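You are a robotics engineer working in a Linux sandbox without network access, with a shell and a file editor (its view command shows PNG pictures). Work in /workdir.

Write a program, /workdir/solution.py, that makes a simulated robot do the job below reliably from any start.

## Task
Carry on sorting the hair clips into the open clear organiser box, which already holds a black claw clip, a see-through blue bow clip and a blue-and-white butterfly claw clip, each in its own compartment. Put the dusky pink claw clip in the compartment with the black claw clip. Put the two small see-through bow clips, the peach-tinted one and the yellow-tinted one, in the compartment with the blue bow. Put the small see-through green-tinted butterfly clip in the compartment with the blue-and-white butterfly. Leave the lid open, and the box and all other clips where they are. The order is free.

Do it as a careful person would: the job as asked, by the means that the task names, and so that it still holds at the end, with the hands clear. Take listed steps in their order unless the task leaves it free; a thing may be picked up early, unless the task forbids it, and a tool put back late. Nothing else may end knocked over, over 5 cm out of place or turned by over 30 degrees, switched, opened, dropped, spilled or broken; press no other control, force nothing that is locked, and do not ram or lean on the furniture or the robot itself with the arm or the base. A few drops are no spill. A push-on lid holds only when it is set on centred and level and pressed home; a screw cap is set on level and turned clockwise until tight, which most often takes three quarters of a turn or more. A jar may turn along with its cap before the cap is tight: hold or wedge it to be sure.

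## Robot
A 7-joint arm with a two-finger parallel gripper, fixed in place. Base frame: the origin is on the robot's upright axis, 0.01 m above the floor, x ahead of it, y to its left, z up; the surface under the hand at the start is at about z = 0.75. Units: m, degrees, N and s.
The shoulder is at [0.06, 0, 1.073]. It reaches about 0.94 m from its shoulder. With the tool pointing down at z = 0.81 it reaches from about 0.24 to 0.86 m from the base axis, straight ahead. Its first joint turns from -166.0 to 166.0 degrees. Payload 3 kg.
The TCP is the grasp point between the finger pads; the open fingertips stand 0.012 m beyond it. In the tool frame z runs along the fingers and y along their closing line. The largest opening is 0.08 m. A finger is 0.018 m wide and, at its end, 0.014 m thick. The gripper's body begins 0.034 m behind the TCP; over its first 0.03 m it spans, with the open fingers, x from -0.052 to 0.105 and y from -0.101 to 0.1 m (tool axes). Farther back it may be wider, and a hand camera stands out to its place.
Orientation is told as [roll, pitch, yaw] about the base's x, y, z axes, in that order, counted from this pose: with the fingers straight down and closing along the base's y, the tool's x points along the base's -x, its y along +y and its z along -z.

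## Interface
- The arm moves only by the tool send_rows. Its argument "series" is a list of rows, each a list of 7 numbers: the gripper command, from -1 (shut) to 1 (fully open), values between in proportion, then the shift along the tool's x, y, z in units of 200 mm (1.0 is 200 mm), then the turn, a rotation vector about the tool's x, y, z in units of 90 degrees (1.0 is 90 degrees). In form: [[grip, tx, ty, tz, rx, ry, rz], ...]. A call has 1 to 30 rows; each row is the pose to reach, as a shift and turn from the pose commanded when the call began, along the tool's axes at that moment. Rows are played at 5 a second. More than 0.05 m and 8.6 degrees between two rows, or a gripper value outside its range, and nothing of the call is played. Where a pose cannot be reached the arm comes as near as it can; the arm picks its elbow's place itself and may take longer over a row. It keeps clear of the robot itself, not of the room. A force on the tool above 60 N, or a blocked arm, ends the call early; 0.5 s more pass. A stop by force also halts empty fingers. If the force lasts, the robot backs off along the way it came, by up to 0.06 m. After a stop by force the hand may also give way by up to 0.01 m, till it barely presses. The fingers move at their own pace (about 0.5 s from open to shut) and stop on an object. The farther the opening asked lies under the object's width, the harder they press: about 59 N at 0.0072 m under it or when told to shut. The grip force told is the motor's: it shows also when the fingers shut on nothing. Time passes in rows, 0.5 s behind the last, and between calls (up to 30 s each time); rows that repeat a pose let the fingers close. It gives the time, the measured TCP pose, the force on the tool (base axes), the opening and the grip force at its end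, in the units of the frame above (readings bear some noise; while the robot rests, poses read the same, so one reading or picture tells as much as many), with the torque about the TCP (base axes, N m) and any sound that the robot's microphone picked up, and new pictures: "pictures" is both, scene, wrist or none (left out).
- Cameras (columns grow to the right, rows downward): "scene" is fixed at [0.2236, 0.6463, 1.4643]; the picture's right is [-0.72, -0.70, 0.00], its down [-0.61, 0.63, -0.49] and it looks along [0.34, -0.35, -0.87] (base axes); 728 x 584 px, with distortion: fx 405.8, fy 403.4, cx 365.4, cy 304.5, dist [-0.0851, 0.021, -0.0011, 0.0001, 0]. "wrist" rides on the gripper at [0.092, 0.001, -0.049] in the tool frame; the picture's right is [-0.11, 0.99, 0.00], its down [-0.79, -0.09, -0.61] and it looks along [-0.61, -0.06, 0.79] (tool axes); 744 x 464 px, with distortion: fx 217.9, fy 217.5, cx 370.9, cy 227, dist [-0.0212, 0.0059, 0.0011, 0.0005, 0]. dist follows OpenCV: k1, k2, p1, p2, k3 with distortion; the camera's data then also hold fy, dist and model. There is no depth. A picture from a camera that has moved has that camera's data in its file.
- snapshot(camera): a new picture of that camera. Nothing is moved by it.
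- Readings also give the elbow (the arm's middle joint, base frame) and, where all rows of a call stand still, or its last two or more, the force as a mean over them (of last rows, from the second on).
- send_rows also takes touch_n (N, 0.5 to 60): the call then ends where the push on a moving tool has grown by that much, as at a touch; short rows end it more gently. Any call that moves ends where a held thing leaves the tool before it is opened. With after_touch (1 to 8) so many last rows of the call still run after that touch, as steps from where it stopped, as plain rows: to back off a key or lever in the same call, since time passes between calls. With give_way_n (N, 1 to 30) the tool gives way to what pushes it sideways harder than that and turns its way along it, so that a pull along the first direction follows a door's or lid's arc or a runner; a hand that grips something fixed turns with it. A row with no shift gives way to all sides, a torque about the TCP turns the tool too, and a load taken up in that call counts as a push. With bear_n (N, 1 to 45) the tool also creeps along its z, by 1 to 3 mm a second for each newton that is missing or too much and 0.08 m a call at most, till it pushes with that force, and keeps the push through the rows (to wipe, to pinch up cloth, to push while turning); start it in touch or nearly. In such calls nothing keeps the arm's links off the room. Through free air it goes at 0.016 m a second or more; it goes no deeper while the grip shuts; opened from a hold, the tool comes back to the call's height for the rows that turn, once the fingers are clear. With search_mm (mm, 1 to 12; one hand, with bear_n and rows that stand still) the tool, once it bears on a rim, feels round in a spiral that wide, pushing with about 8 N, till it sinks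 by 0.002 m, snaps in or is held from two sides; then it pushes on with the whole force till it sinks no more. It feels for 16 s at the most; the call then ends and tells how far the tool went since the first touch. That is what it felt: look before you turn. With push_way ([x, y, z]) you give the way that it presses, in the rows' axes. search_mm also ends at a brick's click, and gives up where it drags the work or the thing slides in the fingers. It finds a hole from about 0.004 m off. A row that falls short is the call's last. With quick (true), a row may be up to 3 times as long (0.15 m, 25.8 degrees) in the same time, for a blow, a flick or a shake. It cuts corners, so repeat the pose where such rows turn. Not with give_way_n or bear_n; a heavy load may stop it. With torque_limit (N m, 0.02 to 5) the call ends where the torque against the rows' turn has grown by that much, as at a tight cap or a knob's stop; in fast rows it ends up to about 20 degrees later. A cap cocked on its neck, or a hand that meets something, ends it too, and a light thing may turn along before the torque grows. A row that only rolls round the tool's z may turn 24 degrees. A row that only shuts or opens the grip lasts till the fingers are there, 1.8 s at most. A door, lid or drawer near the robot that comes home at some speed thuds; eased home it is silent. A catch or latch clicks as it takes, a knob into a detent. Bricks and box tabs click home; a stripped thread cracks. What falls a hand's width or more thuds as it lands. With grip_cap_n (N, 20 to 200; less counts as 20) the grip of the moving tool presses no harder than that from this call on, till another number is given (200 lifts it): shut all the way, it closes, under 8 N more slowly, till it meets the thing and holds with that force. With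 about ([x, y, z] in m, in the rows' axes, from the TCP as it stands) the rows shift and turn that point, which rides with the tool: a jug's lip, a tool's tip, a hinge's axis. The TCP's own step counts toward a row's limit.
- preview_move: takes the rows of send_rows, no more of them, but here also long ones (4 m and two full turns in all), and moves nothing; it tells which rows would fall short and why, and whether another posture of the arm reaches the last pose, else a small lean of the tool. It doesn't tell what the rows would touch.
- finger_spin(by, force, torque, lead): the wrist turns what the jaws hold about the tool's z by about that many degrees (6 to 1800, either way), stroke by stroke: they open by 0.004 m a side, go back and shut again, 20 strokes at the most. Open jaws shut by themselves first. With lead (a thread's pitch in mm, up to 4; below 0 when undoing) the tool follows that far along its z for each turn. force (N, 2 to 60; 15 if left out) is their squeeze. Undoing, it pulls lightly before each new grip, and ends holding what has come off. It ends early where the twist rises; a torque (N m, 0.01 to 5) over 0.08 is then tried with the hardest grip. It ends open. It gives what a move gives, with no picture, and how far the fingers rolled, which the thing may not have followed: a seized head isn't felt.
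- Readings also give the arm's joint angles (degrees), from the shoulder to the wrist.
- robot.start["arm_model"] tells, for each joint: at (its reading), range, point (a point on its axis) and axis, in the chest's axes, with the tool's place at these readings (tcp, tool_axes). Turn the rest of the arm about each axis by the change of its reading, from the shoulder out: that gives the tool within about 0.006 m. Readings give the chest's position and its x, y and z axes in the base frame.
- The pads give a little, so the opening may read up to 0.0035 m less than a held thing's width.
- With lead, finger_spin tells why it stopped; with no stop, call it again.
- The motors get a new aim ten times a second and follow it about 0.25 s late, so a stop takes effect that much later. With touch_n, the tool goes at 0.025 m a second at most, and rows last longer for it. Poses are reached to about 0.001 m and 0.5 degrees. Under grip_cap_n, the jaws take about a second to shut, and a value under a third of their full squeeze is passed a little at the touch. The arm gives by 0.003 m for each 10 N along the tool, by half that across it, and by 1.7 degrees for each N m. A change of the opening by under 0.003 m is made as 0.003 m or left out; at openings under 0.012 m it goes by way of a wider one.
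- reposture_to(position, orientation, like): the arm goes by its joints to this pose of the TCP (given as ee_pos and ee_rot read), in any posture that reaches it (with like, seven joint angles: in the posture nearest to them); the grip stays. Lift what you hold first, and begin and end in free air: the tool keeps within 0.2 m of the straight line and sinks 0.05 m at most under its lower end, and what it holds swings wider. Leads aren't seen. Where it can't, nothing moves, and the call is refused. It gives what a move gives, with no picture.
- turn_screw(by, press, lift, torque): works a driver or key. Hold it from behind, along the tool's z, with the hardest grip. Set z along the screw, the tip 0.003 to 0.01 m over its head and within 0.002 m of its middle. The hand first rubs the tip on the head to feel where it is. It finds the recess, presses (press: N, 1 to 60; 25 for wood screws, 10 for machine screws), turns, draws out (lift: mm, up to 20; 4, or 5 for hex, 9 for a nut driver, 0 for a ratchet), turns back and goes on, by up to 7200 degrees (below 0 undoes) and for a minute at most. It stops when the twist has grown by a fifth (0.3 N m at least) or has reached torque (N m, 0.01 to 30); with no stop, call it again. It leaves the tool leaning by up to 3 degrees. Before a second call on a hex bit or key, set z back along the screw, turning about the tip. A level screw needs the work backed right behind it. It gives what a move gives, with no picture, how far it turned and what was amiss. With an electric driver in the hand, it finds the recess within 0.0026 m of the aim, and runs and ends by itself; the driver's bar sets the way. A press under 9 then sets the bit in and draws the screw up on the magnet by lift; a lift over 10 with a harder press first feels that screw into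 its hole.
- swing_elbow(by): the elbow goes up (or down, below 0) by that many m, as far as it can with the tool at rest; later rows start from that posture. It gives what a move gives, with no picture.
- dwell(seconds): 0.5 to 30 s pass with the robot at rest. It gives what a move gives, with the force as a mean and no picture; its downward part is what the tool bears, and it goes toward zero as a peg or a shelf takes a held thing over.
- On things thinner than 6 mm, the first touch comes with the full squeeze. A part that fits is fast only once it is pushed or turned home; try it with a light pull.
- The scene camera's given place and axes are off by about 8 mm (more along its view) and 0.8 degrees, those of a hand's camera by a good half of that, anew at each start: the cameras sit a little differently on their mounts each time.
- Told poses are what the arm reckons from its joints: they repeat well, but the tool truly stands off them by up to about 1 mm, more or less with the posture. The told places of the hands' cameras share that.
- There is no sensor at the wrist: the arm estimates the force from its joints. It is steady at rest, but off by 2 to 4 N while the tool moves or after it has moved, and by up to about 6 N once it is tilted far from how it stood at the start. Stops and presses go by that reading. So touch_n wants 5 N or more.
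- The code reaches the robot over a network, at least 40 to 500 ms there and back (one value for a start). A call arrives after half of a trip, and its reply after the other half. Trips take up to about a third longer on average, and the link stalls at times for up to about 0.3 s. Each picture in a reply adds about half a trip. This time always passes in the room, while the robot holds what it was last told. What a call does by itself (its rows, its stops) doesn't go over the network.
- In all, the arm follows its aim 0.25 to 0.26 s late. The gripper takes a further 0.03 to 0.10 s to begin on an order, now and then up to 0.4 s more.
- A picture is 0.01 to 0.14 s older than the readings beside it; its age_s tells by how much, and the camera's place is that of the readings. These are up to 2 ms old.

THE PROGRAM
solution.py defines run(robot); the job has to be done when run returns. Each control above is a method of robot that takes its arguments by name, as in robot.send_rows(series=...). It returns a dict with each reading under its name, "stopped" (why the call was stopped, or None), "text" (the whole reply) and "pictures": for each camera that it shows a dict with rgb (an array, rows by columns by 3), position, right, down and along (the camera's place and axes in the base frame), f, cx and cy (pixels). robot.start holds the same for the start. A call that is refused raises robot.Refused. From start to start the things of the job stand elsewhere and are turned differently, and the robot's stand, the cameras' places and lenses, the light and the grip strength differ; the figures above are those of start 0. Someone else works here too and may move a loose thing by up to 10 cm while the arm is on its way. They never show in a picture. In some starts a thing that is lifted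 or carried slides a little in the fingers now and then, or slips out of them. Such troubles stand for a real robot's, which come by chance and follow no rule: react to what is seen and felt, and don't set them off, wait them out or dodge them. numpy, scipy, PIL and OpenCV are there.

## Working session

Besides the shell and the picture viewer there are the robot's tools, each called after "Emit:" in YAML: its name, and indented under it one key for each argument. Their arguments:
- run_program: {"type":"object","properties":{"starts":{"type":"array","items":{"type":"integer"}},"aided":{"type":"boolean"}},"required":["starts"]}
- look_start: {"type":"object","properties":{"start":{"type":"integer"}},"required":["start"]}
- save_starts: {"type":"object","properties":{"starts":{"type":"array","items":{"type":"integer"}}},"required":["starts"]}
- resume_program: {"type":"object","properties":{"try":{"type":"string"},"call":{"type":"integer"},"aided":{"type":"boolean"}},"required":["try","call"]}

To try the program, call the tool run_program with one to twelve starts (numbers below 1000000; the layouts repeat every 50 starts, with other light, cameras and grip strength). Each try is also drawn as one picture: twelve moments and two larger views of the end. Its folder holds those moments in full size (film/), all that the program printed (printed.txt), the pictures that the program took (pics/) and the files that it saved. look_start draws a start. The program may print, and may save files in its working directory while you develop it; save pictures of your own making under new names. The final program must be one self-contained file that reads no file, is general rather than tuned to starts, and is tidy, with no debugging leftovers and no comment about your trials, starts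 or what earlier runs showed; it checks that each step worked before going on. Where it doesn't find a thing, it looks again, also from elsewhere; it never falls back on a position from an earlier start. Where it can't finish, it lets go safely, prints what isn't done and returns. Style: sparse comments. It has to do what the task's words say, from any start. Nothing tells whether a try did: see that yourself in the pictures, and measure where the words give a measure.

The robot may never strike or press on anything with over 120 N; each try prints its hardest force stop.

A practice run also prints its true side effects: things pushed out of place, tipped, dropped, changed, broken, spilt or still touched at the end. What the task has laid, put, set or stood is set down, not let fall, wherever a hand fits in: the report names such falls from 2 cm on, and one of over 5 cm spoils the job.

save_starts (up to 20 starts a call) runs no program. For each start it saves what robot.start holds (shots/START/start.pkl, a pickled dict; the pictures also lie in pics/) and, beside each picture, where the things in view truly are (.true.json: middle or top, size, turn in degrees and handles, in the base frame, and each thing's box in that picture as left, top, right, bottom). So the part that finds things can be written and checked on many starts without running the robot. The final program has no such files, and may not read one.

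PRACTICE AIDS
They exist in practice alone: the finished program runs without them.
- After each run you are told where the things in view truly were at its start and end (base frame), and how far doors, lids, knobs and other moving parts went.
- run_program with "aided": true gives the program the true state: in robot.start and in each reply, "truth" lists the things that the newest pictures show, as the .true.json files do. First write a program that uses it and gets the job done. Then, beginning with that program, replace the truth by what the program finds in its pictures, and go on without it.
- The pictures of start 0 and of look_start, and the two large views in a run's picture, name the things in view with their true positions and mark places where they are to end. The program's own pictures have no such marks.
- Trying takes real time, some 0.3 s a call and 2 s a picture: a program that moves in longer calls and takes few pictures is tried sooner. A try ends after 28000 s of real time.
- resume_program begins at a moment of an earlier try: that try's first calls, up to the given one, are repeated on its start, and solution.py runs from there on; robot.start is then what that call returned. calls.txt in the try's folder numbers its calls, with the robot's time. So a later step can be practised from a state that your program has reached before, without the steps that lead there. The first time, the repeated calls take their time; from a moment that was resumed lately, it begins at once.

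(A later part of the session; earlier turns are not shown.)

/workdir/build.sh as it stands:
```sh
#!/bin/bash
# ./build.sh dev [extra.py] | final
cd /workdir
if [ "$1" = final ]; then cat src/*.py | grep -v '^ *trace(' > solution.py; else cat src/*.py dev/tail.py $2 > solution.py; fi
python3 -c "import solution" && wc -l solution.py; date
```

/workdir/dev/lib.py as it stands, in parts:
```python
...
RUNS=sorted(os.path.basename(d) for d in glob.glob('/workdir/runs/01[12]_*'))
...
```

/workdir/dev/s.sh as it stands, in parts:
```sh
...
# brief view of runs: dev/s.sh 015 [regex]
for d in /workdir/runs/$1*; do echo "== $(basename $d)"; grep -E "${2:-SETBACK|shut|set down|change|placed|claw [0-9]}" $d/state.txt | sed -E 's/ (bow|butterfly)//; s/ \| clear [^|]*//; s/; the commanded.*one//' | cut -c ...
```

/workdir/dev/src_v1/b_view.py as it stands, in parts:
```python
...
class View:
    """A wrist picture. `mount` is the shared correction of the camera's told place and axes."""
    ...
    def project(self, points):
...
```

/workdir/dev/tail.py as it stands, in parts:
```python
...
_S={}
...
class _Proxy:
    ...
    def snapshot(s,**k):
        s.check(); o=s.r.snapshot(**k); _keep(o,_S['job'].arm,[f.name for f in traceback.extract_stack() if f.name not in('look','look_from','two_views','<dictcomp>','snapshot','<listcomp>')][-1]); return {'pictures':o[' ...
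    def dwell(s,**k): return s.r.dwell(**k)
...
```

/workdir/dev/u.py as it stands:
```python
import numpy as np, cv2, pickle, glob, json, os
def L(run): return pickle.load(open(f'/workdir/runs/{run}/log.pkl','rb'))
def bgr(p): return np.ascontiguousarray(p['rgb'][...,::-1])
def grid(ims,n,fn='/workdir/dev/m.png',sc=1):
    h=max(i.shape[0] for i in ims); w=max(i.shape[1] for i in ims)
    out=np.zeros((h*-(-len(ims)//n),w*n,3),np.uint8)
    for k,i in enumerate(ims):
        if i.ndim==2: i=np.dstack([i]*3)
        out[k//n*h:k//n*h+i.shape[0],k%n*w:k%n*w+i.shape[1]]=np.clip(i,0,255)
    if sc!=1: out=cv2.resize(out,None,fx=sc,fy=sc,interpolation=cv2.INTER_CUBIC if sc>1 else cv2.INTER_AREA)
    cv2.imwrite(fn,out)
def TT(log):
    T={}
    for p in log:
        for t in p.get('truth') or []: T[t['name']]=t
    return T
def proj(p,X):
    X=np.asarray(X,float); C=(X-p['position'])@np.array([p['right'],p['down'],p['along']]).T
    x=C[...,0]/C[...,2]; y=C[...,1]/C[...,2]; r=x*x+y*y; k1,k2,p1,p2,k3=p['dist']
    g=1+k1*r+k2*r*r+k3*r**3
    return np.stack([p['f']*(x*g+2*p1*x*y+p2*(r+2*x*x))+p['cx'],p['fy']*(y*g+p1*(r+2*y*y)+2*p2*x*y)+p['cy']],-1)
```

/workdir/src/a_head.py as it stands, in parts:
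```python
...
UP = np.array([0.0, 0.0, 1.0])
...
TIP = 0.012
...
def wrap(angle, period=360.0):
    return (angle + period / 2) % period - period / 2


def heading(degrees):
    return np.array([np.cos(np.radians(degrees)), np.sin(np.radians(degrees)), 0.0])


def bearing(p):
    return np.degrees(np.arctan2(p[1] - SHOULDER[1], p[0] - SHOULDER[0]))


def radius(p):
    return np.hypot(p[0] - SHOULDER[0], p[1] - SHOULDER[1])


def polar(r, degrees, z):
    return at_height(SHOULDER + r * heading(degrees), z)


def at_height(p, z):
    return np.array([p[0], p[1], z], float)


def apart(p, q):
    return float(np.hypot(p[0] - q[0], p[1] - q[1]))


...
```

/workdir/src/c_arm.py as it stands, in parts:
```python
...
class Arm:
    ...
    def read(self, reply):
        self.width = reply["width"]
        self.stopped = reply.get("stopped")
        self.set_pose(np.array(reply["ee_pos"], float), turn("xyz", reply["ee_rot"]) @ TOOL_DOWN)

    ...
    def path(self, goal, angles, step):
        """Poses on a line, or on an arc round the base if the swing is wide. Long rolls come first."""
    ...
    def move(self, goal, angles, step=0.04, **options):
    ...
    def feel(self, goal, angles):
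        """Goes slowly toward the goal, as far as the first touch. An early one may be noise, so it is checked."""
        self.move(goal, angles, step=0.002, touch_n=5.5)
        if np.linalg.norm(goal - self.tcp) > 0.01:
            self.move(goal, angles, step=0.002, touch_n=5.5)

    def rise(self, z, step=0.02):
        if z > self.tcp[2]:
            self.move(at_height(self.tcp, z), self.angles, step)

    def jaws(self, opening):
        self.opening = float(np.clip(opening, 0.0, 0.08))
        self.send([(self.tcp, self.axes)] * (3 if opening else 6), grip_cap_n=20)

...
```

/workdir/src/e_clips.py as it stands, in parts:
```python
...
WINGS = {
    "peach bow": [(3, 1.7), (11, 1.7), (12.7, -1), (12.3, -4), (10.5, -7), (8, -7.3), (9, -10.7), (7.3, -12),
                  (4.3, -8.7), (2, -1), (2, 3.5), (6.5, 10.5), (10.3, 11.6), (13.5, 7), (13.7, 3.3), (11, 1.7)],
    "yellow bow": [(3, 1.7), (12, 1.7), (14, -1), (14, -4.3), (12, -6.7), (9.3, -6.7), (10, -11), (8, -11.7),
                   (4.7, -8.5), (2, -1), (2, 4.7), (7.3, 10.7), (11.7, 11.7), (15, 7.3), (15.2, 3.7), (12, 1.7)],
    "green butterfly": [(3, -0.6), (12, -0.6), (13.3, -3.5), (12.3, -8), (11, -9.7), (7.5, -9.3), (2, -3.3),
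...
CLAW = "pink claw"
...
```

```bash
cd /workdir
cat > dev/t30.py <<'E'
import glob,re,sys
for d in sorted(glob.glob('/workdir/runs/01[3567]_*')+glob.glob('/workdir/runs/01[89]_*')+glob.glob('/workdir/runs/02*')):
    if len(sys.argv)>1 and not any(a in d for a in sys.argv[1:]): continue
    try: L=open(d+'/moves.txt').read().splitlines()
    except: continue
    out=[];hold=None;pw=.08
    for l in L:
        m=re.match(r'([\d.]+) (\d+) \[(.*?)\] ([\d.e-]+) ',l); t,n,w=float(m[1]),int(m[2]),float(m[4])
        if hold is None:
            if n==6 and .008<w<.04 and w<pw-.002 and pw<.06: hold=[w];k=0;s='%.1f'%(w*1e3)
        else:
            k+=1
            if 'left the tool' in l: out.append(s+' X%d'%k); hold=None
            elif w>pw+.002: out.append(s+' ok%d'%k); hold=None
            elif abs(w-pw)>.00025: s+=' >%.1f@%d'%(w*1e3,k)
        pw=w
    print(d[14:].replace('_start',':'),' | '.join(out))
E
python3 dev/t30.py; for r in 121 128 101; do echo == $r; grep -E 'SETBACK|shut|set down|change|placed|lowered' runs/017_start$r/state.txt | sed -E 's/; the commanded.*one//; s/ (bow|butterfly)//; s/the held thing left the tool/LEFT/' | cut -c1-170 | head -$([ $r = 128 ] && echo 18 || echo 9); done
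```

```text
013:12 20.4 ok8 | 24.1 ok7 | 23.7 ok7 | 35.9 ok7
013:13 24.0 ok7 | 23.9 X3 | 20.4 ok8 | 23.4 X1 | 35.9 ok8
013:3 20.4 ok7 | 23.8 ok7 | 23.4 ok7 | 35.8 ok8
015:0 30.5 ok4 | 24.0 ok8 | 31.3 ok4 | 23.5 ok7 | 20.5 ok7
015:13 24.0 X2 | 23.9 ok7 | 31.0 ok4 | 14.9 ok4 | 23.4 X1 | 20.4 X2 | 30.6 >28.4@2 ok4 | 20.5 ok7 | 35.7 ok8
015:22 23.5 ok7 | 28.6 ok7 | 30.8 X1 | 30.5 ok4 | 20.4 X2 | 30.8 >27.2@1 >26.9@3 ok4 | 20.4 ok13 | 35.6 ok7
015:60 23.5 ok7 | 23.9 ok7 | 20.5 ok7 | 35.7 ok8
015:62 24.0 X2 | 23.5 ok7 | 20.6 X3 | 23.6 ok4 | 24.0 X2 | 30.4 X2 | 20.4 ok7 | 35.7 ok7
016:0 30.5 ok4 | 24.0 ok8 | 31.6 ok4 | 23.5 ok7 | 20.5 ok7 | 35.6 ok8
016:13 23.9 X1 | 23.8 ok4 | 23.1 X2 | 14.9 ok1 | 31.2 ok7 | 31.0 ok4 | 20.4 ok7 | 35.9 ok8 | 23.9 ok7
016:22 23.8 ok7 | 23.5 >23.2@2 ok7 | 30.8 ok4 | 31.1 >30.8@2 >30.5@4 ok7 | 35.8 ok7
016:60 23.9 ok7 | 23.5 ok7 | 20.5 ok7 | 35.4 ok8
016:62 24.0 ok7 | 23.5 >21.9@2 >21.4@3 >17.7@4 ok7 | 20.4 >18.7@3 ok8 | 35.7 ok7
017:101 23.8 ok8 | 20.7 >20.4@1 ok7 | 23.5 X2
017:104 24.1 ok8 | 20.7 ok4 | 23.5 ok7 | 20.4 ok8 | 35.6 ok8
017:107 24.0 >23.4@2 ok7 | 20.4 ok9 | 20.4 >19.8@2 >19.5@3 X7 | 23.4 X1 | 11.1 ok4 | 16.8 >14.7@1 ok10
017:114 28.8 X2 | 23.8 ok4 | 23.6 ok7 | 20.5 >19.1@2 ok7 | 35.8 ok7
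017:115 24.2 ok7 | 23.5 ok7 | 20.7 ok7 | 35.9 ok8
017:117 23.8 ok7 | 24.1 ok4 | 23.5 >22.4@5 ok8 | 20.4 ok7 | 35.6 ok8
017:118 24.1 ok7 | 23.8 >23.5@1 >22.7@2 >18.8@3 X4 | 31.1 ok8 | 30.8 ok4 | 20.4 ok8 | 35.8 ok8
017:121 28.8 >28.2@4 ok7 | 20.4 X2 | 31.4 >31.0@2 ok7 | 31.6 ok4 | 23.5 >22.8@2 ok7
017:124 24.1 >23.0@2 ok7 | 32.0 ok4 | 23.4 ok7 | 20.9 ok4 | 20.5 X1 | 31.0 ok7 | 35.6 ok9
017:125 24.0 >22.2@2 ok7 | 23.7 ok4 | 23.6 >22.3@2 ok7 | 20.6 ok7 | 35.5 ok8
017:128 23.9 ok7 | 31.2 ok8 | 20.3 ok7 | 35.6 ok7
017:129 24.5 ok4 | 24.0 ok8 | 23.8 >22.5@4 ok7 | 20.5 ok7 | 35.7 ok8
== 121
  69 p16 shut peach 0.0288 0.0279 | inhand [1. 2. 7.] y2 t0
  82 p18 lowered peach [0.0008 -0.0017 0.0200] 0.0282 None | inhand [-1. -1.  6.] y16 t1 | clear -2 -2 27 y1 t0 | blue  -21 19 11 y-2 t0 | peach -19 -1 26 y106 t1
  85 p20 placed peach | clear -2 -2 27 y1 t0 | blue  -21 19 11 y-2 t1 | peach -18 -6 10 y117 t15
  86 p21 change 0.1317
 104 p23 shut green 0.0204 0.02017 | inhand [0. 2. 6.] y0 t0
 107 p24 SETBACK stopped in row 2: LEFT [-0.1284 -0.1197 0.0495]
 134 p28 shut yellow 0.0314 0.0309 | inhand [-1.  1.  7.] y1 t0
 146 p30 lowered yellow [-0.0008 -0.0050 0.0288] 0.0309 None | inhand [-2.  1.  6.] y9 t4 | clear -2 -2 27 y1 t0 | blue  -21 19 11 y-2 t1 | yello -22 -6 34 y-81 t4
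 149 p32 placed yellow | clear -2 -2 27 y1 t0 | blue  -21 19 11 y-2 t1 | yello -21 -7 69 y-82 t7
== 128
  70 p17 shut peach 0.0239 0.0241 | inhand [-1. -0.  8.] y-0 t0
  83 p19 lowered peach [-0.0000 -0.0035 0.0207] 0.0239 None | inhand [-0.  0.  7.] y-0 t1 | clear -1 -3 27 y1 t0 | blue  -20 19 11 y-2 t0 | peach -19 -4 26 y-0 t1
  86 p21 placed peach | clear -1 -3 27 y1 t0 | blue  -19 18 11 y-2 t0 | peach -18 -8 9 y-10 t0
  87 p22 change 0.1227
 108 p24 shut yellow 0.0312 0.0309 | inhand [2. 0. 9.] y-1 t0
 122 p26 lowered yellow [0.0000 -0.0061 0.0294] 0.0312 None | inhand [1. 0. 9.] y-0 t12 | clear -1 -3 27 y0 t0 | blue  -19 18 11 y-3 t0 | yello -17 -6 33 y89 t12
 125 p28 placed yellow | clear -1 -3 27 y0 t0 | blue  -19 18 11 y-3 t1 | yello -18 -28 10 y4 t20
 126 p29 change 0.1449
 146 p31 shut green 0.0203 0.02018 | inhand [ 0. -0.  8.] y-1 t0
 156 p33 lowered green [-0.0000 -0.0135 0.0376] 0.0203 None | inhand [ 1. -0.  7.] y0 t0 | clear -1 -3 27 y0 t0 | blue  -19 17 11 y-3 t1 | green 57 -13 43 y0 t0
 159 p35 placed green | clear -1 -3 27 y0 t0 | blue  -19 17 11 y-3 t1 | green 53 -18 9 y-49 t41
 160 p36 change 0.1019
 180 p40 shut pink claw 0.0356 0.03672 | inhand [ 1.  0. 20.] y-6 t104
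 191 p42 lowered pink claw [-0.0000 -0.0072 0.0339] 0.0356 None | inhand [ 1. -0. 19.] y-6 t104 | clear -1 -3 27 y0 t0 | blue  -19 18 11 y-3 t1 | pink  -93 -7 27 y84 t104
 194 p44 placed pink claw | clear -1 -3 27 y0 t0 | blue  -21 25 15 y-26 t41 | pink  -92 -12 9 y86 t104
 194 p45 change 0.2373
== 101
  60 p14 shut peach 0.0238 0.0241 | inhand [-1. -0.  6.] y0 t0
  74 p16 lowered peach [-0.0001 -0.0040 0.0197] 0.0238 None | inhand [-0. -0.  7.] y-0 t0 | clear -0 -3 28 y-0 t0 | blue  -19 18 11 y-2 t0 | peach -19 -4 25 y-0 t0
  78 p18 placed peach | clear -0 -3 28 y-0 t0 | blue  -19 18 11 y-2 t0 | peach -21 -14 9 y-0 t35
  79 p19 change 0.1559
  98 p21 shut green 0.0207 0.02008 | inhand [-0.  0.  7.] y1 t0
 110 p23 lowered green [0.0003 -0.0127 0.0379] 0.0204 None | inhand [-1. -0.  7.] y-0 t0 | clear -1 -2 28 y-0 t0 | blue  -20 18 11 y-2 t0 | green 56 -13 43 y-0 t0
 113 p25 placed green | clear -1 -2 28 y-0 t0 | blue  -20 18 11 y-2 t0 | green 53 -24 8 y16 t177
 114 p26 change 0.148
 134 p28 shut yellow 0.0235 0.02365 | inhand [-0.  0.  7.] y1 t0
```

```bash
cd /workdir && sed -n 1,40p dev/lib.py | cut -c1-200; cat > dev/t31.py <<'E'
import sys; sys.path.insert(0,'/workdir/dev')
from lib import *
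ims=[]
for run,ks in (('017_start125',(28,30,32,34)),('017_start121',(28,30,32,40))):
    log=L(run)
    for k in ks:
        p=log[k]; v=View(p,p['p'],p['R'],p['w'],np.zeros(6))
        t=[t for t in p['truth'] if t['name']=='yellow bow hair clip']
        c=t[0]['centre'] if t else p['p']
        print(run,k,p['tag'],p['w'],np.round((np.array(c)-p['p'])@p['R']*1e3,1),t and t[0]['tilt'])
        x,y=v.project(np.array(c)).astype(int)
        ims.append(cv2.resize(p['rgb'][y-45:y+45,x-55:x+55],None,fx=3,fy=3,interpolation=cv2.INTER_CUBIC))
im=np.vstack([np.hstack(ims[:4]),np.hstack(ims[4:])]); im=np.clip(im*1.5,0,255).astype(np.uint8)
cv2.imwrite('/workdir/dev/m.png',im[...,::-1])
E
python3 dev/t31.py
```

```text
import glob,sys
sys.path.insert(0,'/workdir/dev')
from u import *
for _f in sorted(glob.glob('/workdir/src/*.py')): exec(compile(open(_f).read(),_f,'exec'))
def views(log):
    m=np.zeros(6); V=[]
    for p in log:
        if p['cam']!='wrist': continue
        v=View(p,p['p'],p['R'],p.get('w',.08),m); v.tag=p['tag']; v.truth={t['name']:t for t in p.get('truth') or []}; V.append(v)
    return V
RUNS=sorted(os.path.basename(d) for d in glob.glob('/workdir/runs/01[12]_*'))
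def boxtruth(l):
    T=TT(l); c=np.mean([T[f'organiser box {k} compartment']['top'] for k in('first','third','fifth')],0); yaw=T['organiser box first compartment']['yaw']
    return at_height(c+.01875*heading(yaw),l[0]['touch'][2] if 'touch' in l[0] else c[2]-.003),yaw
def calibrated(run):
    l=L(run); m,c,y=pickle.load(open('/workdir/dev/cal.pkl','rb'))[run]; V=views(l); V[0].mount[:]=m
    for v in V: v.clear=v.clear_of_hand()
    return l,V,Box(c,y)
trace=print
def runviews(run):
    l=L(run); m,c,y=pickle.load(open(f'/workdir/runs/{run}/cal.pkl','rb')); V=views(l); V[0].mount[:]=m
    for v in V: v.clear=v.clear_of_hand()
    return l,V,Box(c,y)
def facepairs(runs=('014_start53','014_start60','014_start62')):
    for run in runs:
        l,V,box=runviews(run); k=0
        while k<len(V)-1:
            if V[k].tag.split()[0] in('lying','fallen','last'):
                name=V[k].tag.split(' ',1)[1]; t=V[k].truth.get(name+' hair clip')
                if t and t['centre'][2]>.5: yield run,k,name,t,V[k:k+2],box
                k+=1
            k+=1
017_start125 28 peek shut 0.0236 [-0.6  0.7  5.8] 0
017_start125 30 peek lowered 0.0222 [-0.7 -0.3  6.3] 18
017_start125 32 peek placed 0.0252 [-1.  -0.4  4.3] 8
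017_start125 34 inspect 0.08 [ -0.3 -27.3   3.8] 8
017_start121 28 peek shut 0.0314 [-1.4  0.4  6.5] 0
017_start121 30 peek lowered 0.0309 [-2.   0.2  6.2] 4
017_start121 32 peek placed 0.0339 [-1.9  1.3  5.2] 7
017_start121 40 inspect 0.08 [-1.4 25.5 13. ] 20
```

View /workdir/dev/m.png

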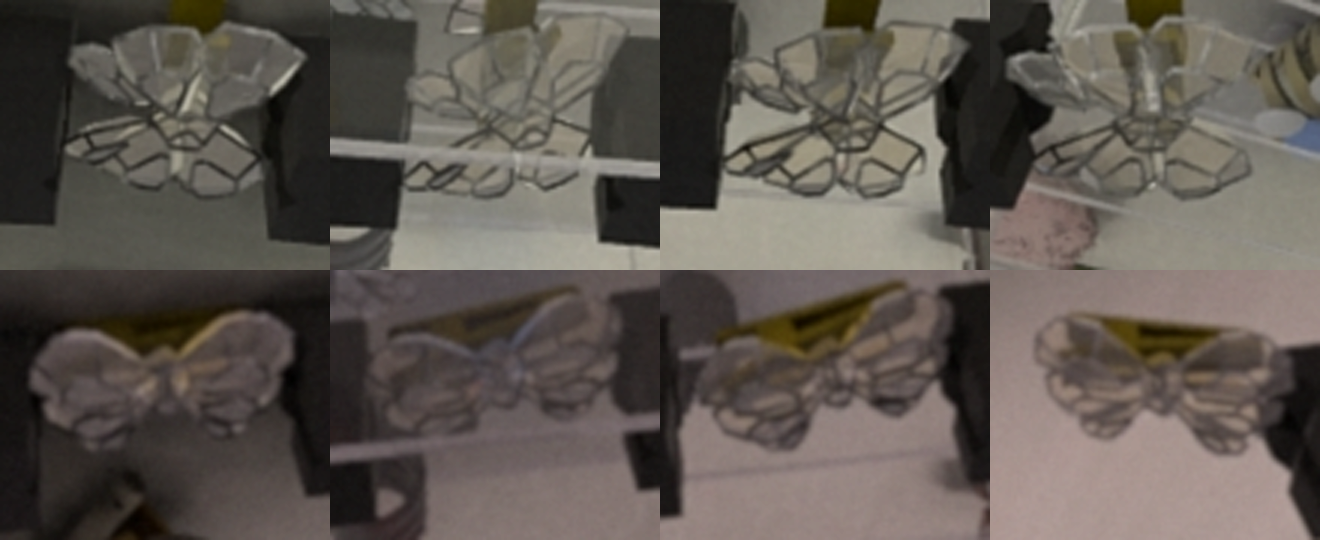

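```bash
cd /workdir
python3 - <<'E'
import sys; sys.path.insert(0,'/workdir/dev')
from lib import *
for run in ('017_start125','017_start128','016_start13'):
    T={}
    for p in L(run)[:16]:
        for t in p['truth']:
            if t['name'] in('yellow bow hair clip','peach bow hair clip','green butterfly hair clip','blue bow hair clip'): T.setdefault(t['name'],t)
    for t in T.values(): print(run,{k:t[k] for k in t if k in('name','size','centre','yaw','tilt')})
E
cat > dev/ex8.py <<'E'

def run(robot):
    _S.update(log=[],robot=robot,aided=False); end=time.time()+1500
    arm=Arm(robot); arm.calls_left=2000; T={}
    def see(cam='wrist'):
        o=robot.snapshot(camera=cam); now={t['name'][:-10]:t for t in o['truth'] if t['name'].endswith('hair clip')}; T.update(now); return now
    T.update({t['name'][:-10]:t for t in robot.start['truth'] if t['name'].endswith('hair clip')})
    desk=T[CLAW]['centre'][2]-.0062; way=bearing(T[CLAW]['centre'])
    spotsl={n:polar(r,way+s,desk) for n,(r,s) in zip([*WINGS,CLAW],((.5,16),(.62,22),(.52,34),(.7,2)))}
    variants=[('across',.0007,0),('across',.0022,0),('along',.0007,0),('along',.0022,0),('across',.0015,1),('along',.0035,0),('claw',.014,0)]
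    out=open('exp.txt','w'); moved=True
    for k in range(70):
        if time.time()>end: break
        kind,h,gentle=variants[(k+int(way))%7]
        try:
            good=[n for n in WINGS if n in T and abs(T[n]['centre'][2]-desk-.006)<.004 and .3<radius(T[n]['centre'])<.79 and bearing(T[n]['centre'])>way-6]
            if not good: break
            good=[n for n in good if T[n]['tilt']<10] or good
            n=CLAW if kind=='claw' else good[k%len(good)]
            t=T[n]; arm.opening=.05
            c=at_height(t['centre'],desk+.06); arm.move(c,np.array([arm.angles[0],0,0])); 
            if n not in see(): del T[n]; continue
            t=T[n]
            if 20<t['tilt']<100: kind='along'
            c=at_height(t['centre'],desk+TIP); spin=45+wrap(t['yaw']+(0 if kind=='across' else 90)-bearing(c)-45,180); a=np.array([spin,0,0.])
            arm.move(c+.04*UP,a); arm.move(c+(h if n==CLAW else .008)*UP,a,step=.012)
            if n!=CLAW: arm.feel(c-.005*UP,a); arm.rise(arm.tcp[2]+h)
            arm.jaws(0); W=[arm.width]; z=arm.tcp[2]
            if arm.width<.01: arm.jaws(.05); arm.rise(desk+.06); continue
            if gentle:
                arm.jaws(W[0]+.005); arm.jaws(W[0]+.0002); W.append(arm.width)
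            o=robot.dwell(seconds=.5); f=o['grip_force']
            def inhand():
                q=see().get(n); return q and (round(float((q['centre']-arm.tcp)@arm.axes[:,2]*1e3),1),q['tilt'])
            i0=inhand(); lost=None; g=at_height(spotsl[n],z); b=np.array([spin+(50 if spin<45 else -50),0,0.])
            try:
                for p,an,st in ((arm.tcp+.036*UP,a,.01),(g+.036*UP+.1*heading(way+90),b,.03),(g+.06*UP+.1*heading(way+90),b,.02),(g+.036*UP,b,.03),(g+.001*UP,b,.004)):
                    arm.move(p,an,step=st); W.append(arm.width)
                i1=inhand()
            except Setback as e:
                lost=str(e)[11:17]; p=arm.tcp; i1=None
            arm.jaws(W[0]+.0035); arm.rise(desk+.06); now=see(); q=now.get(n)
            if lost or not q:
                arm.opening=.08; arm.rise(desk+.25); q=see().get(n) or see('scene').get(n)
                if not q: T.pop(n)
            stuck=bool(q and q['centre'][2]>desk+.03)
            print(k,n[:3],kind,h,gentle,'t%d'%t['tilt'],'z%.1f'%((z-desk)*1e3),'F%.0f'%f,[round(w*1e3,1) for w in W],i0,i1,'LOST %s %s'%(lost,q and round(apart(q['centre'],p),2)) if lost else '','STUCK'*stuck,file=out,flush=True)
            if stuck: arm.move(g+.002*UP,b,step=.01); arm.jaws(.08); arm.rise(desk+.06); see()
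        except Setback as e: print(k,'setback',e,file=out,flush=True); arm.jaws(.06); arm.rise(desk+.1)
    arm.move(polar(.4,way+60,1.1),np.array([0,0,0.]))
E
./build.sh dev dev/ex8.py
```

```text
017_start125 {'name': 'peach bow hair clip', 'centre': [0.512, 0.529, 0.768], 'size': [0.03, 0.026, 0.01], 'yaw': -5.0, 'tilt': 0}
017_start125 {'name': 'green butterfly hair clip', 'centre': [0.557, 0.43, 0.768], 'size': [0.032, 0.022, 0.01], 'yaw': 107.0, 'tilt': 0}
017_start125 {'name': 'yellow bow hair clip', 'centre': [0.699, 0.632, 0.768], 'size': [0.033, 0.025, 0.01], 'yaw': 31.0, 'tilt': 0}
017_start125 {'name': 'blue bow hair clip', 'centre': [0.759, 0.3, 0.772], 'size': [0.041, 0.03, 0.011], 'yaw': -90.0, 'tilt': 0}
017_start128 {'name': 'peach bow hair clip', 'centre': [0.59, 0.311, 0.756], 'size': [0.03, 0.026, 0.01], 'yaw': -133.0, 'tilt': 0}
017_start128 {'name': 'green butterfly hair clip', 'centre': [0.493, 0.111, 0.756], 'size': [0.032, 0.022, 0.01], 'yaw': -96.0, 'tilt': 0}
017_start128 {'name': 'yellow bow hair clip', 'centre': [0.817, 0.335, 0.756], 'size': [0.033, 0.025, 0.01], 'yaw': -73.0, 'tilt': 0}
017_start128 {'name': 'blue bow hair clip', 'centre': [0.823, -0.03, 0.761], 'size': [0.041, 0.03, 0.011], 'yaw': -107.0, 'tilt': 0}
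016_start13 {'name': 'peach bow hair clip', 'centre': [0.525, 0.404, 0.774], 'size': [0.03, 0.026, 0.01], 'yaw': 2.0, 'tilt': 0}
016_start13 {'name': 'green butterfly hair clip', 'centre': [0.618, 0.627, 0.774], 'size': [0.032, 0.022, 0.01], 'yaw': 116.0, 'tilt': 0}
016_start13 {'name': 'yellow bow hair clip', 'centre': [0.62, 0.711, 0.774], 'size': [0.033, 0.025, 0.01], 'yaw': -125.0, 'tilt': 0}
016_start13 {'name': 'blue bow hair clip', 'centre': [0.765, 0.341, 0.779], 'size': [0.041, 0.03, 0.011], 'yaw': -80.0, 'tilt': 0}
1191 solution.py
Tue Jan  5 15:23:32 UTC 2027
```

Emit:
run_program:
  starts: [62,60,107,104]
  aided: true

```text
start 62: the program ran to its end; ended at 1436 s after 963 calls; force stops 0; side effects: none; picture: runs/018_start62/film.png
truly, at the start (base frame, m): pink claw hair clip middle [0.672, 0.34, 0.757], turned -16.0 degrees; organiser box first compartment top [0.772, 0.239, 0.754], turned -93.0 degrees; peach bow hair clip middle [0.581, 0.409, 0.757], turned 19.0 degrees; organiser box third compartment top [0.768, 0.164, 0.754], turned -93.0 degrees; green butterfly hair clip middle [0.692, 0.471, 0.757], turned -93.0 degrees; organiser box fifth compartment top [0.765, 0.089, 0.754], turned -93.0 degrees; yellow bow hair clip middle [0.59, 0.351, 0.757], turned 168.0 degrees; white plush rabbit middle [0.58, -0.041, 0.767]; pink plush hair clip jaw middle [0.671, -0.03, 0.784], turned to -0.0 degrees (shut 0.0, open 24.0); pink flat hair clip jaw middle [0.588, 0.047, 0.762], turned to -0.0 degrees (shut 0.0, open 26.0); pink flat hair clip middle [0.582, 0.043, 0.757], turned -151.0 degrees; blue flat hair clip jaw middle [0.592, 0.039, 0.756], turned to -0.0 degrees (shut 0.0, open 26.0); pink plush hair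 clip middle [0.675, -0.029, 0.78], turned 0.0 degrees; blue flat hair clip middle [0.587, 0.033, 0.752], turned -129.0 degrees; silver bow hair clip middle [0.551, 0.1, 0.758], turned -19.0 degrees; pink plush middle [0.679, -0.019, 0.764]
truly, at the end (base frame, m): pink claw hair clip middle [0.66, 0.36, 0.757], turned 158.0 degrees; organiser box first compartment top [0.772, 0.239, 0.754], turned -93.0 degrees; peach bow hair clip middle [0.413, 0.354, 0.755], turned -147.0 degrees; organiser box third compartment top [0.768, 0.164, 0.754], turned -93.0 degrees; green butterfly hair clip middle [0.311, 0.5, 0.756], turned -1.0 degrees; organiser box fifth compartment top [0.765, 0.089, 0.754], turned -93.0 degrees; yellow bow hair clip middle [0.451, 0.482, 0.759], turned -178.0 degrees
truly, parts that move: pink plush hair clip jaw turns from 0 (shut) to 24 (open) degrees: -0 at the start, -0 to -0 on the way, -0 at the end; pink flat hair clip jaw turns from 0 (shut) to 26 (open) degrees: -0 at the start, -0 to -0 on the way, -0 at the end; blue flat hair clip jaw turns from 0 (shut) to 26 (open) degrees: -0 at the start, -0 to -0 on the way, -0 at the end; clear shell hair clip jaw turns from 0 (shut) to 24 (open) degrees: -0 at the start, -0 to -0 on the way, -0 at the end; pink claw hair clip jaw turns from 0 (shut) to 52 (open) degrees: -0 at the start, -0 to -0 on the way, -0 at the end; black flat hair clip jaw turns from 0 (shut) to 26 (open) degrees: -0 at the start, -0 to -0 on the way, -0 at the end; frosted flat hair clip jaw turns from 0 (shut) to 26 (open) degrees: -0 at the start, -0 to -0 on the way, -0 at the end; peach bow hair clip jaw turns from 0 (shut) to 24 (open) degrees: -0 at the start, -0 to -0 on the way, -0 at the end

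start 60: the program ran to its end; ended at 1353 s after 880 calls; force stops 0; side effects: none; picture: runs/018_start60/film.png
truly, at the start (base frame, m): pink claw hair clip middle [0.659, 0.388, 0.764], turned -21.0 degrees; organiser box first compartment top [0.734, 0.274, 0.761], turned -82.0 degrees; peach bow hair clip middle [0.556, 0.377, 0.765], turned 114.0 degrees; organiser box third compartment top [0.745, 0.2, 0.761], turned -82.0 degrees; green butterfly hair clip middle [0.576, 0.557, 0.765], turned 37.0 degrees; organiser box fifth compartment top [0.756, 0.126, 0.761], turned -82.0 degrees; yellow bow hair clip middle [0.487, 0.436, 0.765], turned -61.0 degrees; clear shell hair clip middle [0.631, 0.505, 0.765], turned -96.0 degrees; pink claw hair clip jaw middle [0.66, 0.391, 0.778], turned to -0.0 degrees (shut 0.0, open 52.0); pink bear hair clip middle [0.552, 0.187, 0.766], turned -90.0 degrees; cream spotted bow hair clip middle [0.525, 0.156, 0.767], turned -2.0 degrees; black flat hair clip jaw middle [0.6, 0.215, 0.769], turned to -0.0 degrees (shut 0.0, open 26.0)
truly, at the end (base frame, m): pink claw hair clip middle [0.635, 0.4, 0.764], turned 30.0 degrees; peach bow hair clip middle [0.389, 0.377, 0.763], turned -10.0 degrees; organiser box third compartment top [0.745, 0.2, 0.761], turned -82.0 degrees; green butterfly hair clip middle [0.263, 0.478, 0.763], turned -16.0 degrees; organiser box fifth compartment top [0.756, 0.126, 0.761], turned -82.0 degrees; yellow bow hair clip middle [0.415, 0.506, 0.766], turned 8.0 degrees
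truly, parts that move: pink claw hair clip jaw turns from 0 (shut) to 52 (open) degrees: -0 at the start, -0 to -0 on the way, -0 at the end; black flat hair clip jaw turns from 0 (shut) to 26 (open) degrees: -0 at the start, -0 to -0 on the way, -0 at the end; frosted flat hair clip jaw turns from 0 (shut) to 26 (open) degrees: -0 at the start, -0 to -0 on the way, -0 at the end; yellow bow hair clip jaw turns from 0 (shut) to 24 (open) degrees: -0 at the start, -0 to -0 on the way, -0 at the end; clear shell hair clip jaw turns from 0 (shut) to 24 (open) degrees: -0 at the start, -0 to -0 on the way, -0 at the end; green butterfly hair clip jaw turns from 0 (shut) to 24 (open) degrees: -0 at the start, -0 to -0 on the way, -0 at the end; blue star hair clip jaw turns from 0 (shut) to 24 (open) degrees: -0 at the start, -0 to -0 on the way, -0 at the end; peach bow hair clip jaw turns from 0 (shut) to 24 (open) degrees: -0 at the start, -0 to -0 on the way, -0 at the end

start 107: the program ran to its end; ended at 513 s after 390 calls; force stops 0; side effects: clip peach on the floor; clip yellow is still touched; picture: runs/018_start107/film.png
truly, at the start (base frame, m): pink claw hair clip middle [0.622, 0.243, 0.774], turned -24.0 degrees; organiser box first compartment top [0.703, 0.153, 0.771], turned -65.0 degrees; peach bow hair clip middle [0.53, 0.243, 0.774], turned 23.0 degrees; organiser box third compartment top [0.735, 0.085, 0.771], turned -65.0 degrees; green butterfly hair clip middle [0.713, 0.458, 0.774], turned 156.0 degrees; organiser box fifth compartment top [0.766, 0.017, 0.771], turned -65.0 degrees; yellow bow hair clip middle [0.662, 0.365, 0.774], turned -15.0 degrees; silver bow hair clip middle [0.509, -0.059, 0.775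], turned -67.0 degrees; cream spotted bow hair clip middle [0.521, -0.015, 0.777], turned 3.0 degrees; white plush rabbit middle [0.581, -0.174, 0.785]; pink bear hair clip middle [0.545, 0.018, 0.776], turned -85.0 degrees; long pale pink hair clip middle [0.567, 0.0, 0.774], turned 4.0 degrees; blue flat hair clip middle [0.597, -0.069, 0.769], turned 166.0 degrees; pink flat hair clip jaw middle [0.609, -0.064, 0.78], turned to -0.0 degrees (shut 0.0, open 26.0); blue flat hair clip jaw middle [0.605, -0.071, 0.773], turned to -0.0 degrees (shut 0.0, open 26.0); pink flat hair clip middle [0.604, -0.06, 0.774], turned 144.0 degrees
truly, at the end (base frame, m): pink claw hair clip middle [0.691, 0.3, 0.774], turned 29.0 degrees; organiser box first compartment top [0.703, 0.153, 0.771], turned -65.0 degrees; organiser box third compartment top [0.735, 0.085, 0.771], turned -65.0 degrees; green butterfly hair clip middle [0.713, 0.458, 0.774], turned 156.0 degrees; organiser box fifth compartment top [0.766, 0.017, 0.771], turned -65.0 degrees; yellow bow hair clip middle [0.077, 0.402, 1.092], turned -97.0 degrees; yellow bow hair clip jaw middle [0.079, 0.402, 1.086], turned to -0.0 degrees (shut 0.0, open 24.0)
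truly, parts that move: pink flat hair clip jaw turns from 0 (shut) to 26 (open) degrees: -0 at the start, -0 to -0 on the way, -0 at the end; blue flat hair clip jaw turns from 0 (shut) to 26 (open) degrees: -0 at the start, -0 to -0 on the way, -0 at the end; clear shell hair clip jaw turns from 0 (shut) to 24 (open) degrees: -0 at the start, -0 to -0 on the way, -0 at the end; pink claw hair clip jaw turns from 0 (shut) to 52 (open) degrees: -0 at the start, -0 to -0 on the way, -0 at the end; black flat hair clip jaw turns from 0 (shut) to 26 (open) degrees: -0 at the start, -0 to -0 on the way, -0 at the end; black claw hair clip jaw turns from 0 (shut) to 52 (open) degrees: -0 at the start, -0 to -0 on the way, -0 at the end; yellow bow hair clip jaw turns from 0 (shut) to 24 (open) degrees: -0 at the start, -0 to -0 on the way, -0 at the end; green butterfly hair clip jaw turns from 0 (shut) to 24 (open) degrees: -0 at the start, -0 to -0 on the way, -0 at the end

start 104: the program ran to its end; ended at 1372 s after 960 calls; force stops 1, the hardest at 60 N; side effects: none; picture: runs/018_start104/film.png
truly, at the start (base frame, m): pink claw hair clip middle [0.731, 0.358, 0.758], turned -31.0 degrees; organiser box first compartment top [0.76, 0.234, 0.755], turned -80.0 degrees; peach bow hair clip middle [0.647, 0.336, 0.759], turned 176.0 degrees; organiser box third compartment top [0.773, 0.16, 0.755], turned -80.0 degrees; green butterfly hair clip middle [0.738, 0.488, 0.759], turned 5.0 degrees; organiser box fifth compartment top [0.786, 0.086, 0.755], turned -80.0 degrees; yellow bow hair clip middle [0.621, 0.411, 0.759], turned -119.0 degrees; white plush rabbit middle [0.59, -0.041, 0.769]; pink plush hair clip jaw middle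 [0.682, -0.037, 0.786], turned to -0.0 degrees (shut 0.0, open 24.0); pink plush hair clip middle [0.686, -0.037, 0.782], turned -5.0 degrees; pink flat hair clip jaw middle [0.608, 0.06, 0.764], turned to -0.0 degrees (shut 0.0, open 26.0); blue flat hair clip jaw middle [0.604, 0.053, 0.758], turned to -0.0 degrees (shut 0.0, open 26.0); pink flat hair clip middle [0.602, 0.064, 0.759], turned 148.0 degrees; blue flat hair clip middle [0.596, 0.054, 0.753], turned 170.0 degrees; silver bow hair clip middle [0.526, 0.096, 0.759], turned -68.0 degrees; pink plush middle [0.691, -0.027, 0.765]
truly, at the end (base frame, m): pink claw hair clip middle [0.667, 0.35, 0.758], turned 18.0 degrees; organiser box first compartment top [0.76, 0.234, 0.755], turned -80.0 degrees; peach bow hair clip middle [0.42, 0.348, 0.757], turned 4.0 degrees; organiser box third compartment top [0.773, 0.16, 0.755], turned -80.0 degrees; green butterfly hair clip middle [0.738, 0.488, 0.759], turned 5.0 degrees; organiser box fifth compartment top [0.786, 0.086, 0.755], turned -80.0 degrees; yellow bow hair clip middle [0.458, 0.475, 0.757], turned -31.0 degrees
truly, parts that move: pink plush hair clip jaw turns from 0 (shut) to 24 (open) degrees: -0 at the start, -0 to -0 on the way, -0 at the end; pink flat hair clip jaw turns from 0 (shut) to 26 (open) degrees: -0 at the start, -0 to -0 on the way, -0 at the end; blue flat hair clip jaw turns from 0 (shut) to 26 (open) degrees: -0 at the start, -0 to -0 on the way, -0 at the end; pink claw hair clip jaw turns from 0 (shut) to 52 (open) degrees: -0 at the start, -0 to -0 on the way, -0 at the end; black flat hair clip jaw turns from 0 (shut) to 26 (open) degrees: -0 at the start, -0 to -0 on the way, -0 at the end; black claw hair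 clip jaw turns from 0 (shut) to 52 (open) degrees: -0 at the start, -0 to -0 on the way, -0 at the end; frosted flat hair clip jaw turns from 0 (shut) to 26 (open) degrees: -0 at the start, -0 to -0 on the way, -0 at the end; clear shell hair clip jaw turns from 0 (shut) to 24 (open) degrees: -0 at the start, -0 to -0 on the way, -0 at the end
```

```bash
cd /workdir && cat > dev/t32.py <<'E'
import glob,re,sys,collections,ast
R=collections.defaultdict(list)
for d in sorted(glob.glob('/workdir/runs/%s_*'%sys.argv[1])):
    seq=''
    for l in open(d+'/exp.txt'):
        m=re.match(r'(\d+) (\w+) (\w+) ([\d.]+) (\S+) t(\d+) z(\S+) F(\S+) (\[.*?\]) (\(.*?\)|None) (\(.*?\)|None)(.*)',l)
        if not m: seq+='?'; continue
        W=ast.literal_eval(m[9]); g=m[5]!='0'; W=W[g:]; t=int(m[6]); i0,i1=map(ast.literal_eval,(m[10],m[11]))
        face='up' if t<20 else 'tilt' if t<100 else 'flip'
        c='X' if 'LOST' in m[12] else 'S' if 'STUCK' in m[12] else 's' if max(W)-min(W)>.35 or (i0 and i1 and (abs(i0[1]-i1[1])>3 or abs(i0[0]-i1[0])>1.6)) else '.'
        seq+=c
        R[(m[3],face if m[2]!='pin' else 'claw',m[4],m[5])].append(c+(m[12].split()[-1][1:]+' ' if c=='X' else ''))
    print(d[-8:],seq)
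for k in sorted(R): print(*k,len(R[k]),''.join(R[k]))
E
python3 dev/t32.py 018; grep ' 1 t' runs/018_start62/exp.txt | head -5; head -14 runs/018_start107/exp.txt
```

```text
start104 .S.....S..S.........ss..s.........ss..s...s.....ss..
start107 s.SX.S...sX.sX.....sS
_start60 S...SsSX................................s......
_start62 SX.s...S..s.X.S.s...SX.ss.Ss....XS.s..S.........X
across flip 0.0007 0 12 .s.s.ss.....
across flip 0.0015 1 11 .s.s.s...s.
across flip 0.0022 0 10 .s.sssX.01 ...
across up 0.0007 0 10 ..Ss......
across up 0.0015 1 11 .SS.SX.02 ss..s
across up 0.0022 0 12 SS.SSSSSSSSS
along flip 0.0007 0 13 ...........s.
along flip 0.0022 0 12 ............
along flip 0.0035 0 9 .........
along tilt 0.0007 0 9 ......X.07 ..
along tilt 0.0015 1 3 ...
along tilt 0.0022 0 8 ......X.07 .
along tilt 0.0035 0 6 X.79 ....X.04 
along up 0.0007 0 5 .ssX.13 .
along up 0.0022 0 6 ..S..s
along up 0.0035 0 8 .X.05 .....s
claw claw 0.014 0 24 ..................X.06 .s...
3 yel across 0.0015 1 t0 z13.1 F0 [23.5, 25.5, 25.5, 25.5, 25.5, 25.5, 22.8] (6.9, 0) (16.3, 3)  
10 pea across 0.0015 1 t0 z13.5 F16 [27.4, 28.6, 28.6, 28.6, 28.4, 28.4, 28.4] (7.7, 34) (16.5, 5)  
17 yel across 0.0015 1 t0 z13.1 F8 [21.8, 22.1, 22.1, 22.1, 22.1, 22.1, 22.1] (6.9, 1) (6.8, 1)  
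24 pea across 0.0015 1 t0 z12.9 F0 [24.0, 25.8, 25.8, 25.8, 25.8, 25.8, 25.8] (6.7, 0) (7.3, 0)  
31 yel along 0.0015 1 t44 z12.9 F0 [31.5, 33.5, 33.5, 33.5, 33.5, 33.5, 33.5] (4.7, 44) (5.0, 44)  
0 pea along 0.0007 0 t0 z13.0 F18 [28.8, 28.8, 29.1, 27.9, 27.9, 27.9] (6.8, 0) (8.4, 0)  
1 yel along 0.0022 0 t0 z14.9 F17 [31.2, 31.2, 31.2, 31.2, 31.2, 31.2] (8.7, 0) (8.0, 0)  
2 pea across 0.0015 1 t0 z14.1 F33 [24.0, 23.4, 23.4, 23.4, 23.4, 23.1, 23.1] (8.0, 1) (7.3, 1)  STUCK
3 yel along 0.0035 0 t0 z16.7 F18 [30.9, 30.9, 30.9, 30.9] (10.5, 1) None LOST row 4: 0.05 
4 pin claw 0.014 0 t104 z25.2 F18 [36.0, 36.0, 36.0, 36.0, 36.0, 36.0] (19.0, 104) (18.6, 104)  
5 yel across 0.0007 0 t0 z13.3 F18 [23.4, 23.4, 23.4, 23.4, 23.4, 23.4] (7.1, 0) (7.8, 1)  STUCK
6 pea across 0.0022 0 t0 z14.7 F18 [15.3, 15.3, 15.3, 15.3, 15.3, 15.3] (1.5, 100) (1.2, 100)  
7 yel along 0.0007 0 t171 z13.9 F17 [31.2, 31.2, 31.2, 31.2, 31.2, 31.2] (8.7, 171) (9.2, 171)  
8 pea along 0.0022 0 t44 z14.6 F18 [28.8, 28.8, 28.8, 28.8, 28.8, 28.8] (6.4, 43) (7.1, 43)  
9 yel across 0.0015 1 t171 z17.5 F0 [15.9, 15.9, 15.9, 15.9, 15.9, 15.9, 15.9] (14.3, 171) (18.9, 179)  
10 pea along 0.0035 0 t44 z16.0 F18 [28.8, 28.8, 28.8] (7.8, 44) None LOST row 2: 0.79 
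11 pin claw 0.014 0 t104 z25.6 F18 [36.0, 36.0, 36.0, 36.0, 36.0, 36.0] (19.4, 104) (19.1, 104)  
12 yel across 0.0007 0 t171 z16.9 F18 [16.2, 14.7, 14.7, 14.7, 14.7, 14.7] (10.7, 158) (11.0, 155)  
13 yel across 0.0022 0 t171 z17.5 F17 [15.0, 14.7] (11.3, 162) None LOST row 7: 0.01 
```

```bash
cd /workdir && grep -H LOST runs/018_*/exp.txt | cut -c15-150 | grep -v ^107; echo; grep ' pin ' runs/018_start62/exp.txt | cut -c1-130; echo; grep -h -E 'across 0.00(07|22) 0 t[01] ' runs/018_*/exp.txt | sort -k4,4 -k2,2 | sed -E 's/across //; s/, / /g' | cut -c1-100; grep -h 'left the tool' runs/01[3567]_*/moves.txt | sed -E 's/^([0-9.]+) ([0-9]+) .*row ([0-9]+).*/\3of\2/' | tr '\n' ' '
```

```text
60/exp.txt:7 gre across 0.0015 1 t2 z14.1 F4 [20.5, 21.2, 21.2, 21.2, 21.2, 21.2] (6.9, 3) None LOST row 9: 0.02 
62/exp.txt:1 gre along 0.0007 0 t0 z13.3 F15 [30.6, 30.6] (7.1, 2) None LOST row 12 0.13 
62/exp.txt:12 pin claw 0.014 0 t104 z25.1 F17 [35.9, 35.9] (18.9, 104) None LOST row 6: 0.06 
62/exp.txt:23 pea along 0.0022 0 t35 z14.0 F18 [28.7, 28.7, 28.7, 28.7] (7.8, 35) None LOST row 4: 0.07 
62/exp.txt:34 yel along 0.0007 0 t44 z13.2 F18 [31.5, 31.5] (5.0, 44) None LOST row 11 0.07 
62/exp.txt:53 gre along 0.0035 0 t41 z15.1 F18 [30.9, 30.9, 30.9, 30.9] (8.9, 40) None LOST row 4: 0.04 

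5 pin claw 0.014 0 t104 z25.2 F17 [35.9, 35.9, 35.9, 35.9, 35.9, 35.9] (19.0, 104) (19.3, 104)  
12 pin claw 0.014 0 t104 z25.1 F17 [35.9, 35.9] (18.9, 104) None LOST row 6: 0.06 
19 pin claw 0.014 0 t104 z26.1 F18 [35.9, 35.9, 35.7, 35.7, 35.7, 35.7] (19.9, 104) (19.3, 104)  
26 pin claw 0.014 0 t104 z26.4 F17 [35.9, 35.9, 35.5, 35.5, 35.5, 35.5] (20.2, 104) (18.1, 104)  
33 pin claw 0.014 0 t104 z26.2 F17 [35.9, 35.9, 35.9, 35.9, 35.9, 35.9] (20.0, 104) (19.4, 104)  
40 pin claw 0.014 0 t104 z25.6 F18 [35.9, 35.9, 35.9, 35.9, 35.9, 35.9] (19.4, 104) (19.3, 104)  
47 pin claw 0.014 0 t104 z26.0 F18 [35.9, 35.9, 35.9, 35.9, 35.9, 35.9] (19.8, 104) (19.9, 104)  

3 gre 0.0007 0 t0 z14.3 F18 [27.8 27.8 27.8 27.8 27.8 27.8] (7.1 0) (7.8 1)  
0 pea 0.0007 0 t0 z13.3 F21 [23.8 23.8 23.8 23.8 23.8 23.8] (6.1 0) (6.6 0)  
20 pea 0.0007 0 t0 z12.7 F17 [24.0 24.0 24.0 24.0 24.0 24.0] (6.5 0) (6.4 0)  
27 pea 0.0007 0 t0 z13.1 F17 [24.0 24.0 24.0 24.0 24.0 24.0] (6.9 0) (6.9 0)  
13 yel 0.0007 0 t0 z12.6 F16 [23.5 23.5 23.5 23.5 23.5 23.5] (6.4 0) (6.0 1)  
19 yel 0.0007 0 t0 z13.7 F18 [23.4 23.4 23.4 23.4 22.8 22.8] (7.5 0) (6.2 13)  
41 yel 0.0007 0 t0 z13.2 F16 [23.5 23.5 23.5 23.5 23.5 23.5] (7.0 0) (6.2 0)  
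5 yel 0.0007 0 t0 z13.3 F18 [23.4 23.4 23.4 23.4 23.4 23.4] (7.1 0) (7.8 1)  STUCK
6 yel 0.0007 0 t0 z13.3 F16 [23.5 23.5 23.5 23.5 23.5 23.5] (7.1 0) (7.2 0)  
7 yel 0.0007 0 t0 z12.9 F17 [23.5 23.5 23.5 23.5 23.5 23.5] (5.7 0) (6.0 0)  
0 pea 0.0022 0 t0 z13.9 F16 [23.6 23.6 23.6 23.5 23.5 23.5] (7.7 0) (7.1 0)  STUCK
14 pea 0.0022 0 t0 z14.3 F16 [23.6 23.6 23.6 23.6 23.5 23.5] (8.1 1) (7.3 1)  STUCK
28 pea 0.0022 0 t0 z14.0 F17 [23.5 23.5 23.5 23.5 23.5 23.5] (7.8 0) (7.5 0)  STUCK
6 pea 0.0022 0 t0 z14.7 F18 [15.3 15.3 15.3 15.3 15.3 15.3] (1.5 100) (1.2 100)  
1 yel 0.0022 0 t0 z14.6 F20 [23.5 23.2 23.2 23.2 23.2 23.2] (7.4 1) (8.0 1)  STUCK
20 yel 0.0022 0 t0 z15.0 F18 [23.4 23.4 23.4 23.4 23.4 23.1] (8.8 0) (8.0 1)  STUCK
21 yel 0.0022 0 t0 z13.9 F17 [23.0 23.0 22.8 22.8 22.8 22.8] (7.7 0) (7.7 0)  STUCK
35 yel 0.0022 0 t0 z13.9 F16 [22.8 22.8 22.8 22.8 22.8 22.8] (7.7 1) (7.8 1)  STUCK
4 yel 0.0022 0 t0 z14.9 F18 [23.0 23.0 23.0 23.0 23.0 23.0] (7.7 0) (8.6 0)  STUCK
42 yel 0.0022 0 t0 z14.0 F17 [23.0 23.0 22.8 22.8 22.8 22.8] (7.8 0) (7.3 1)  STUCK
7 yel 0.0022 0 t0 z14.2 F17 [23.0 23.0 23.0 23.0 22.8 22.8] (8.0 1) (7.2 1)  STUCK
8 yel 0.0022 0 t0 z14.9 F20 [23.5 23.2 23.2 23.2 23.2 23.2] (7.7 0) (7.7 0)  STUCK
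21of22 4of4 8of9 1of6 4of4 8of10 4of4 8of13 12of13 13of14 8of8 6of10 4of4 9of13 8of9 7of20 4of4 9of10 1of4 2of13 4of4 
```

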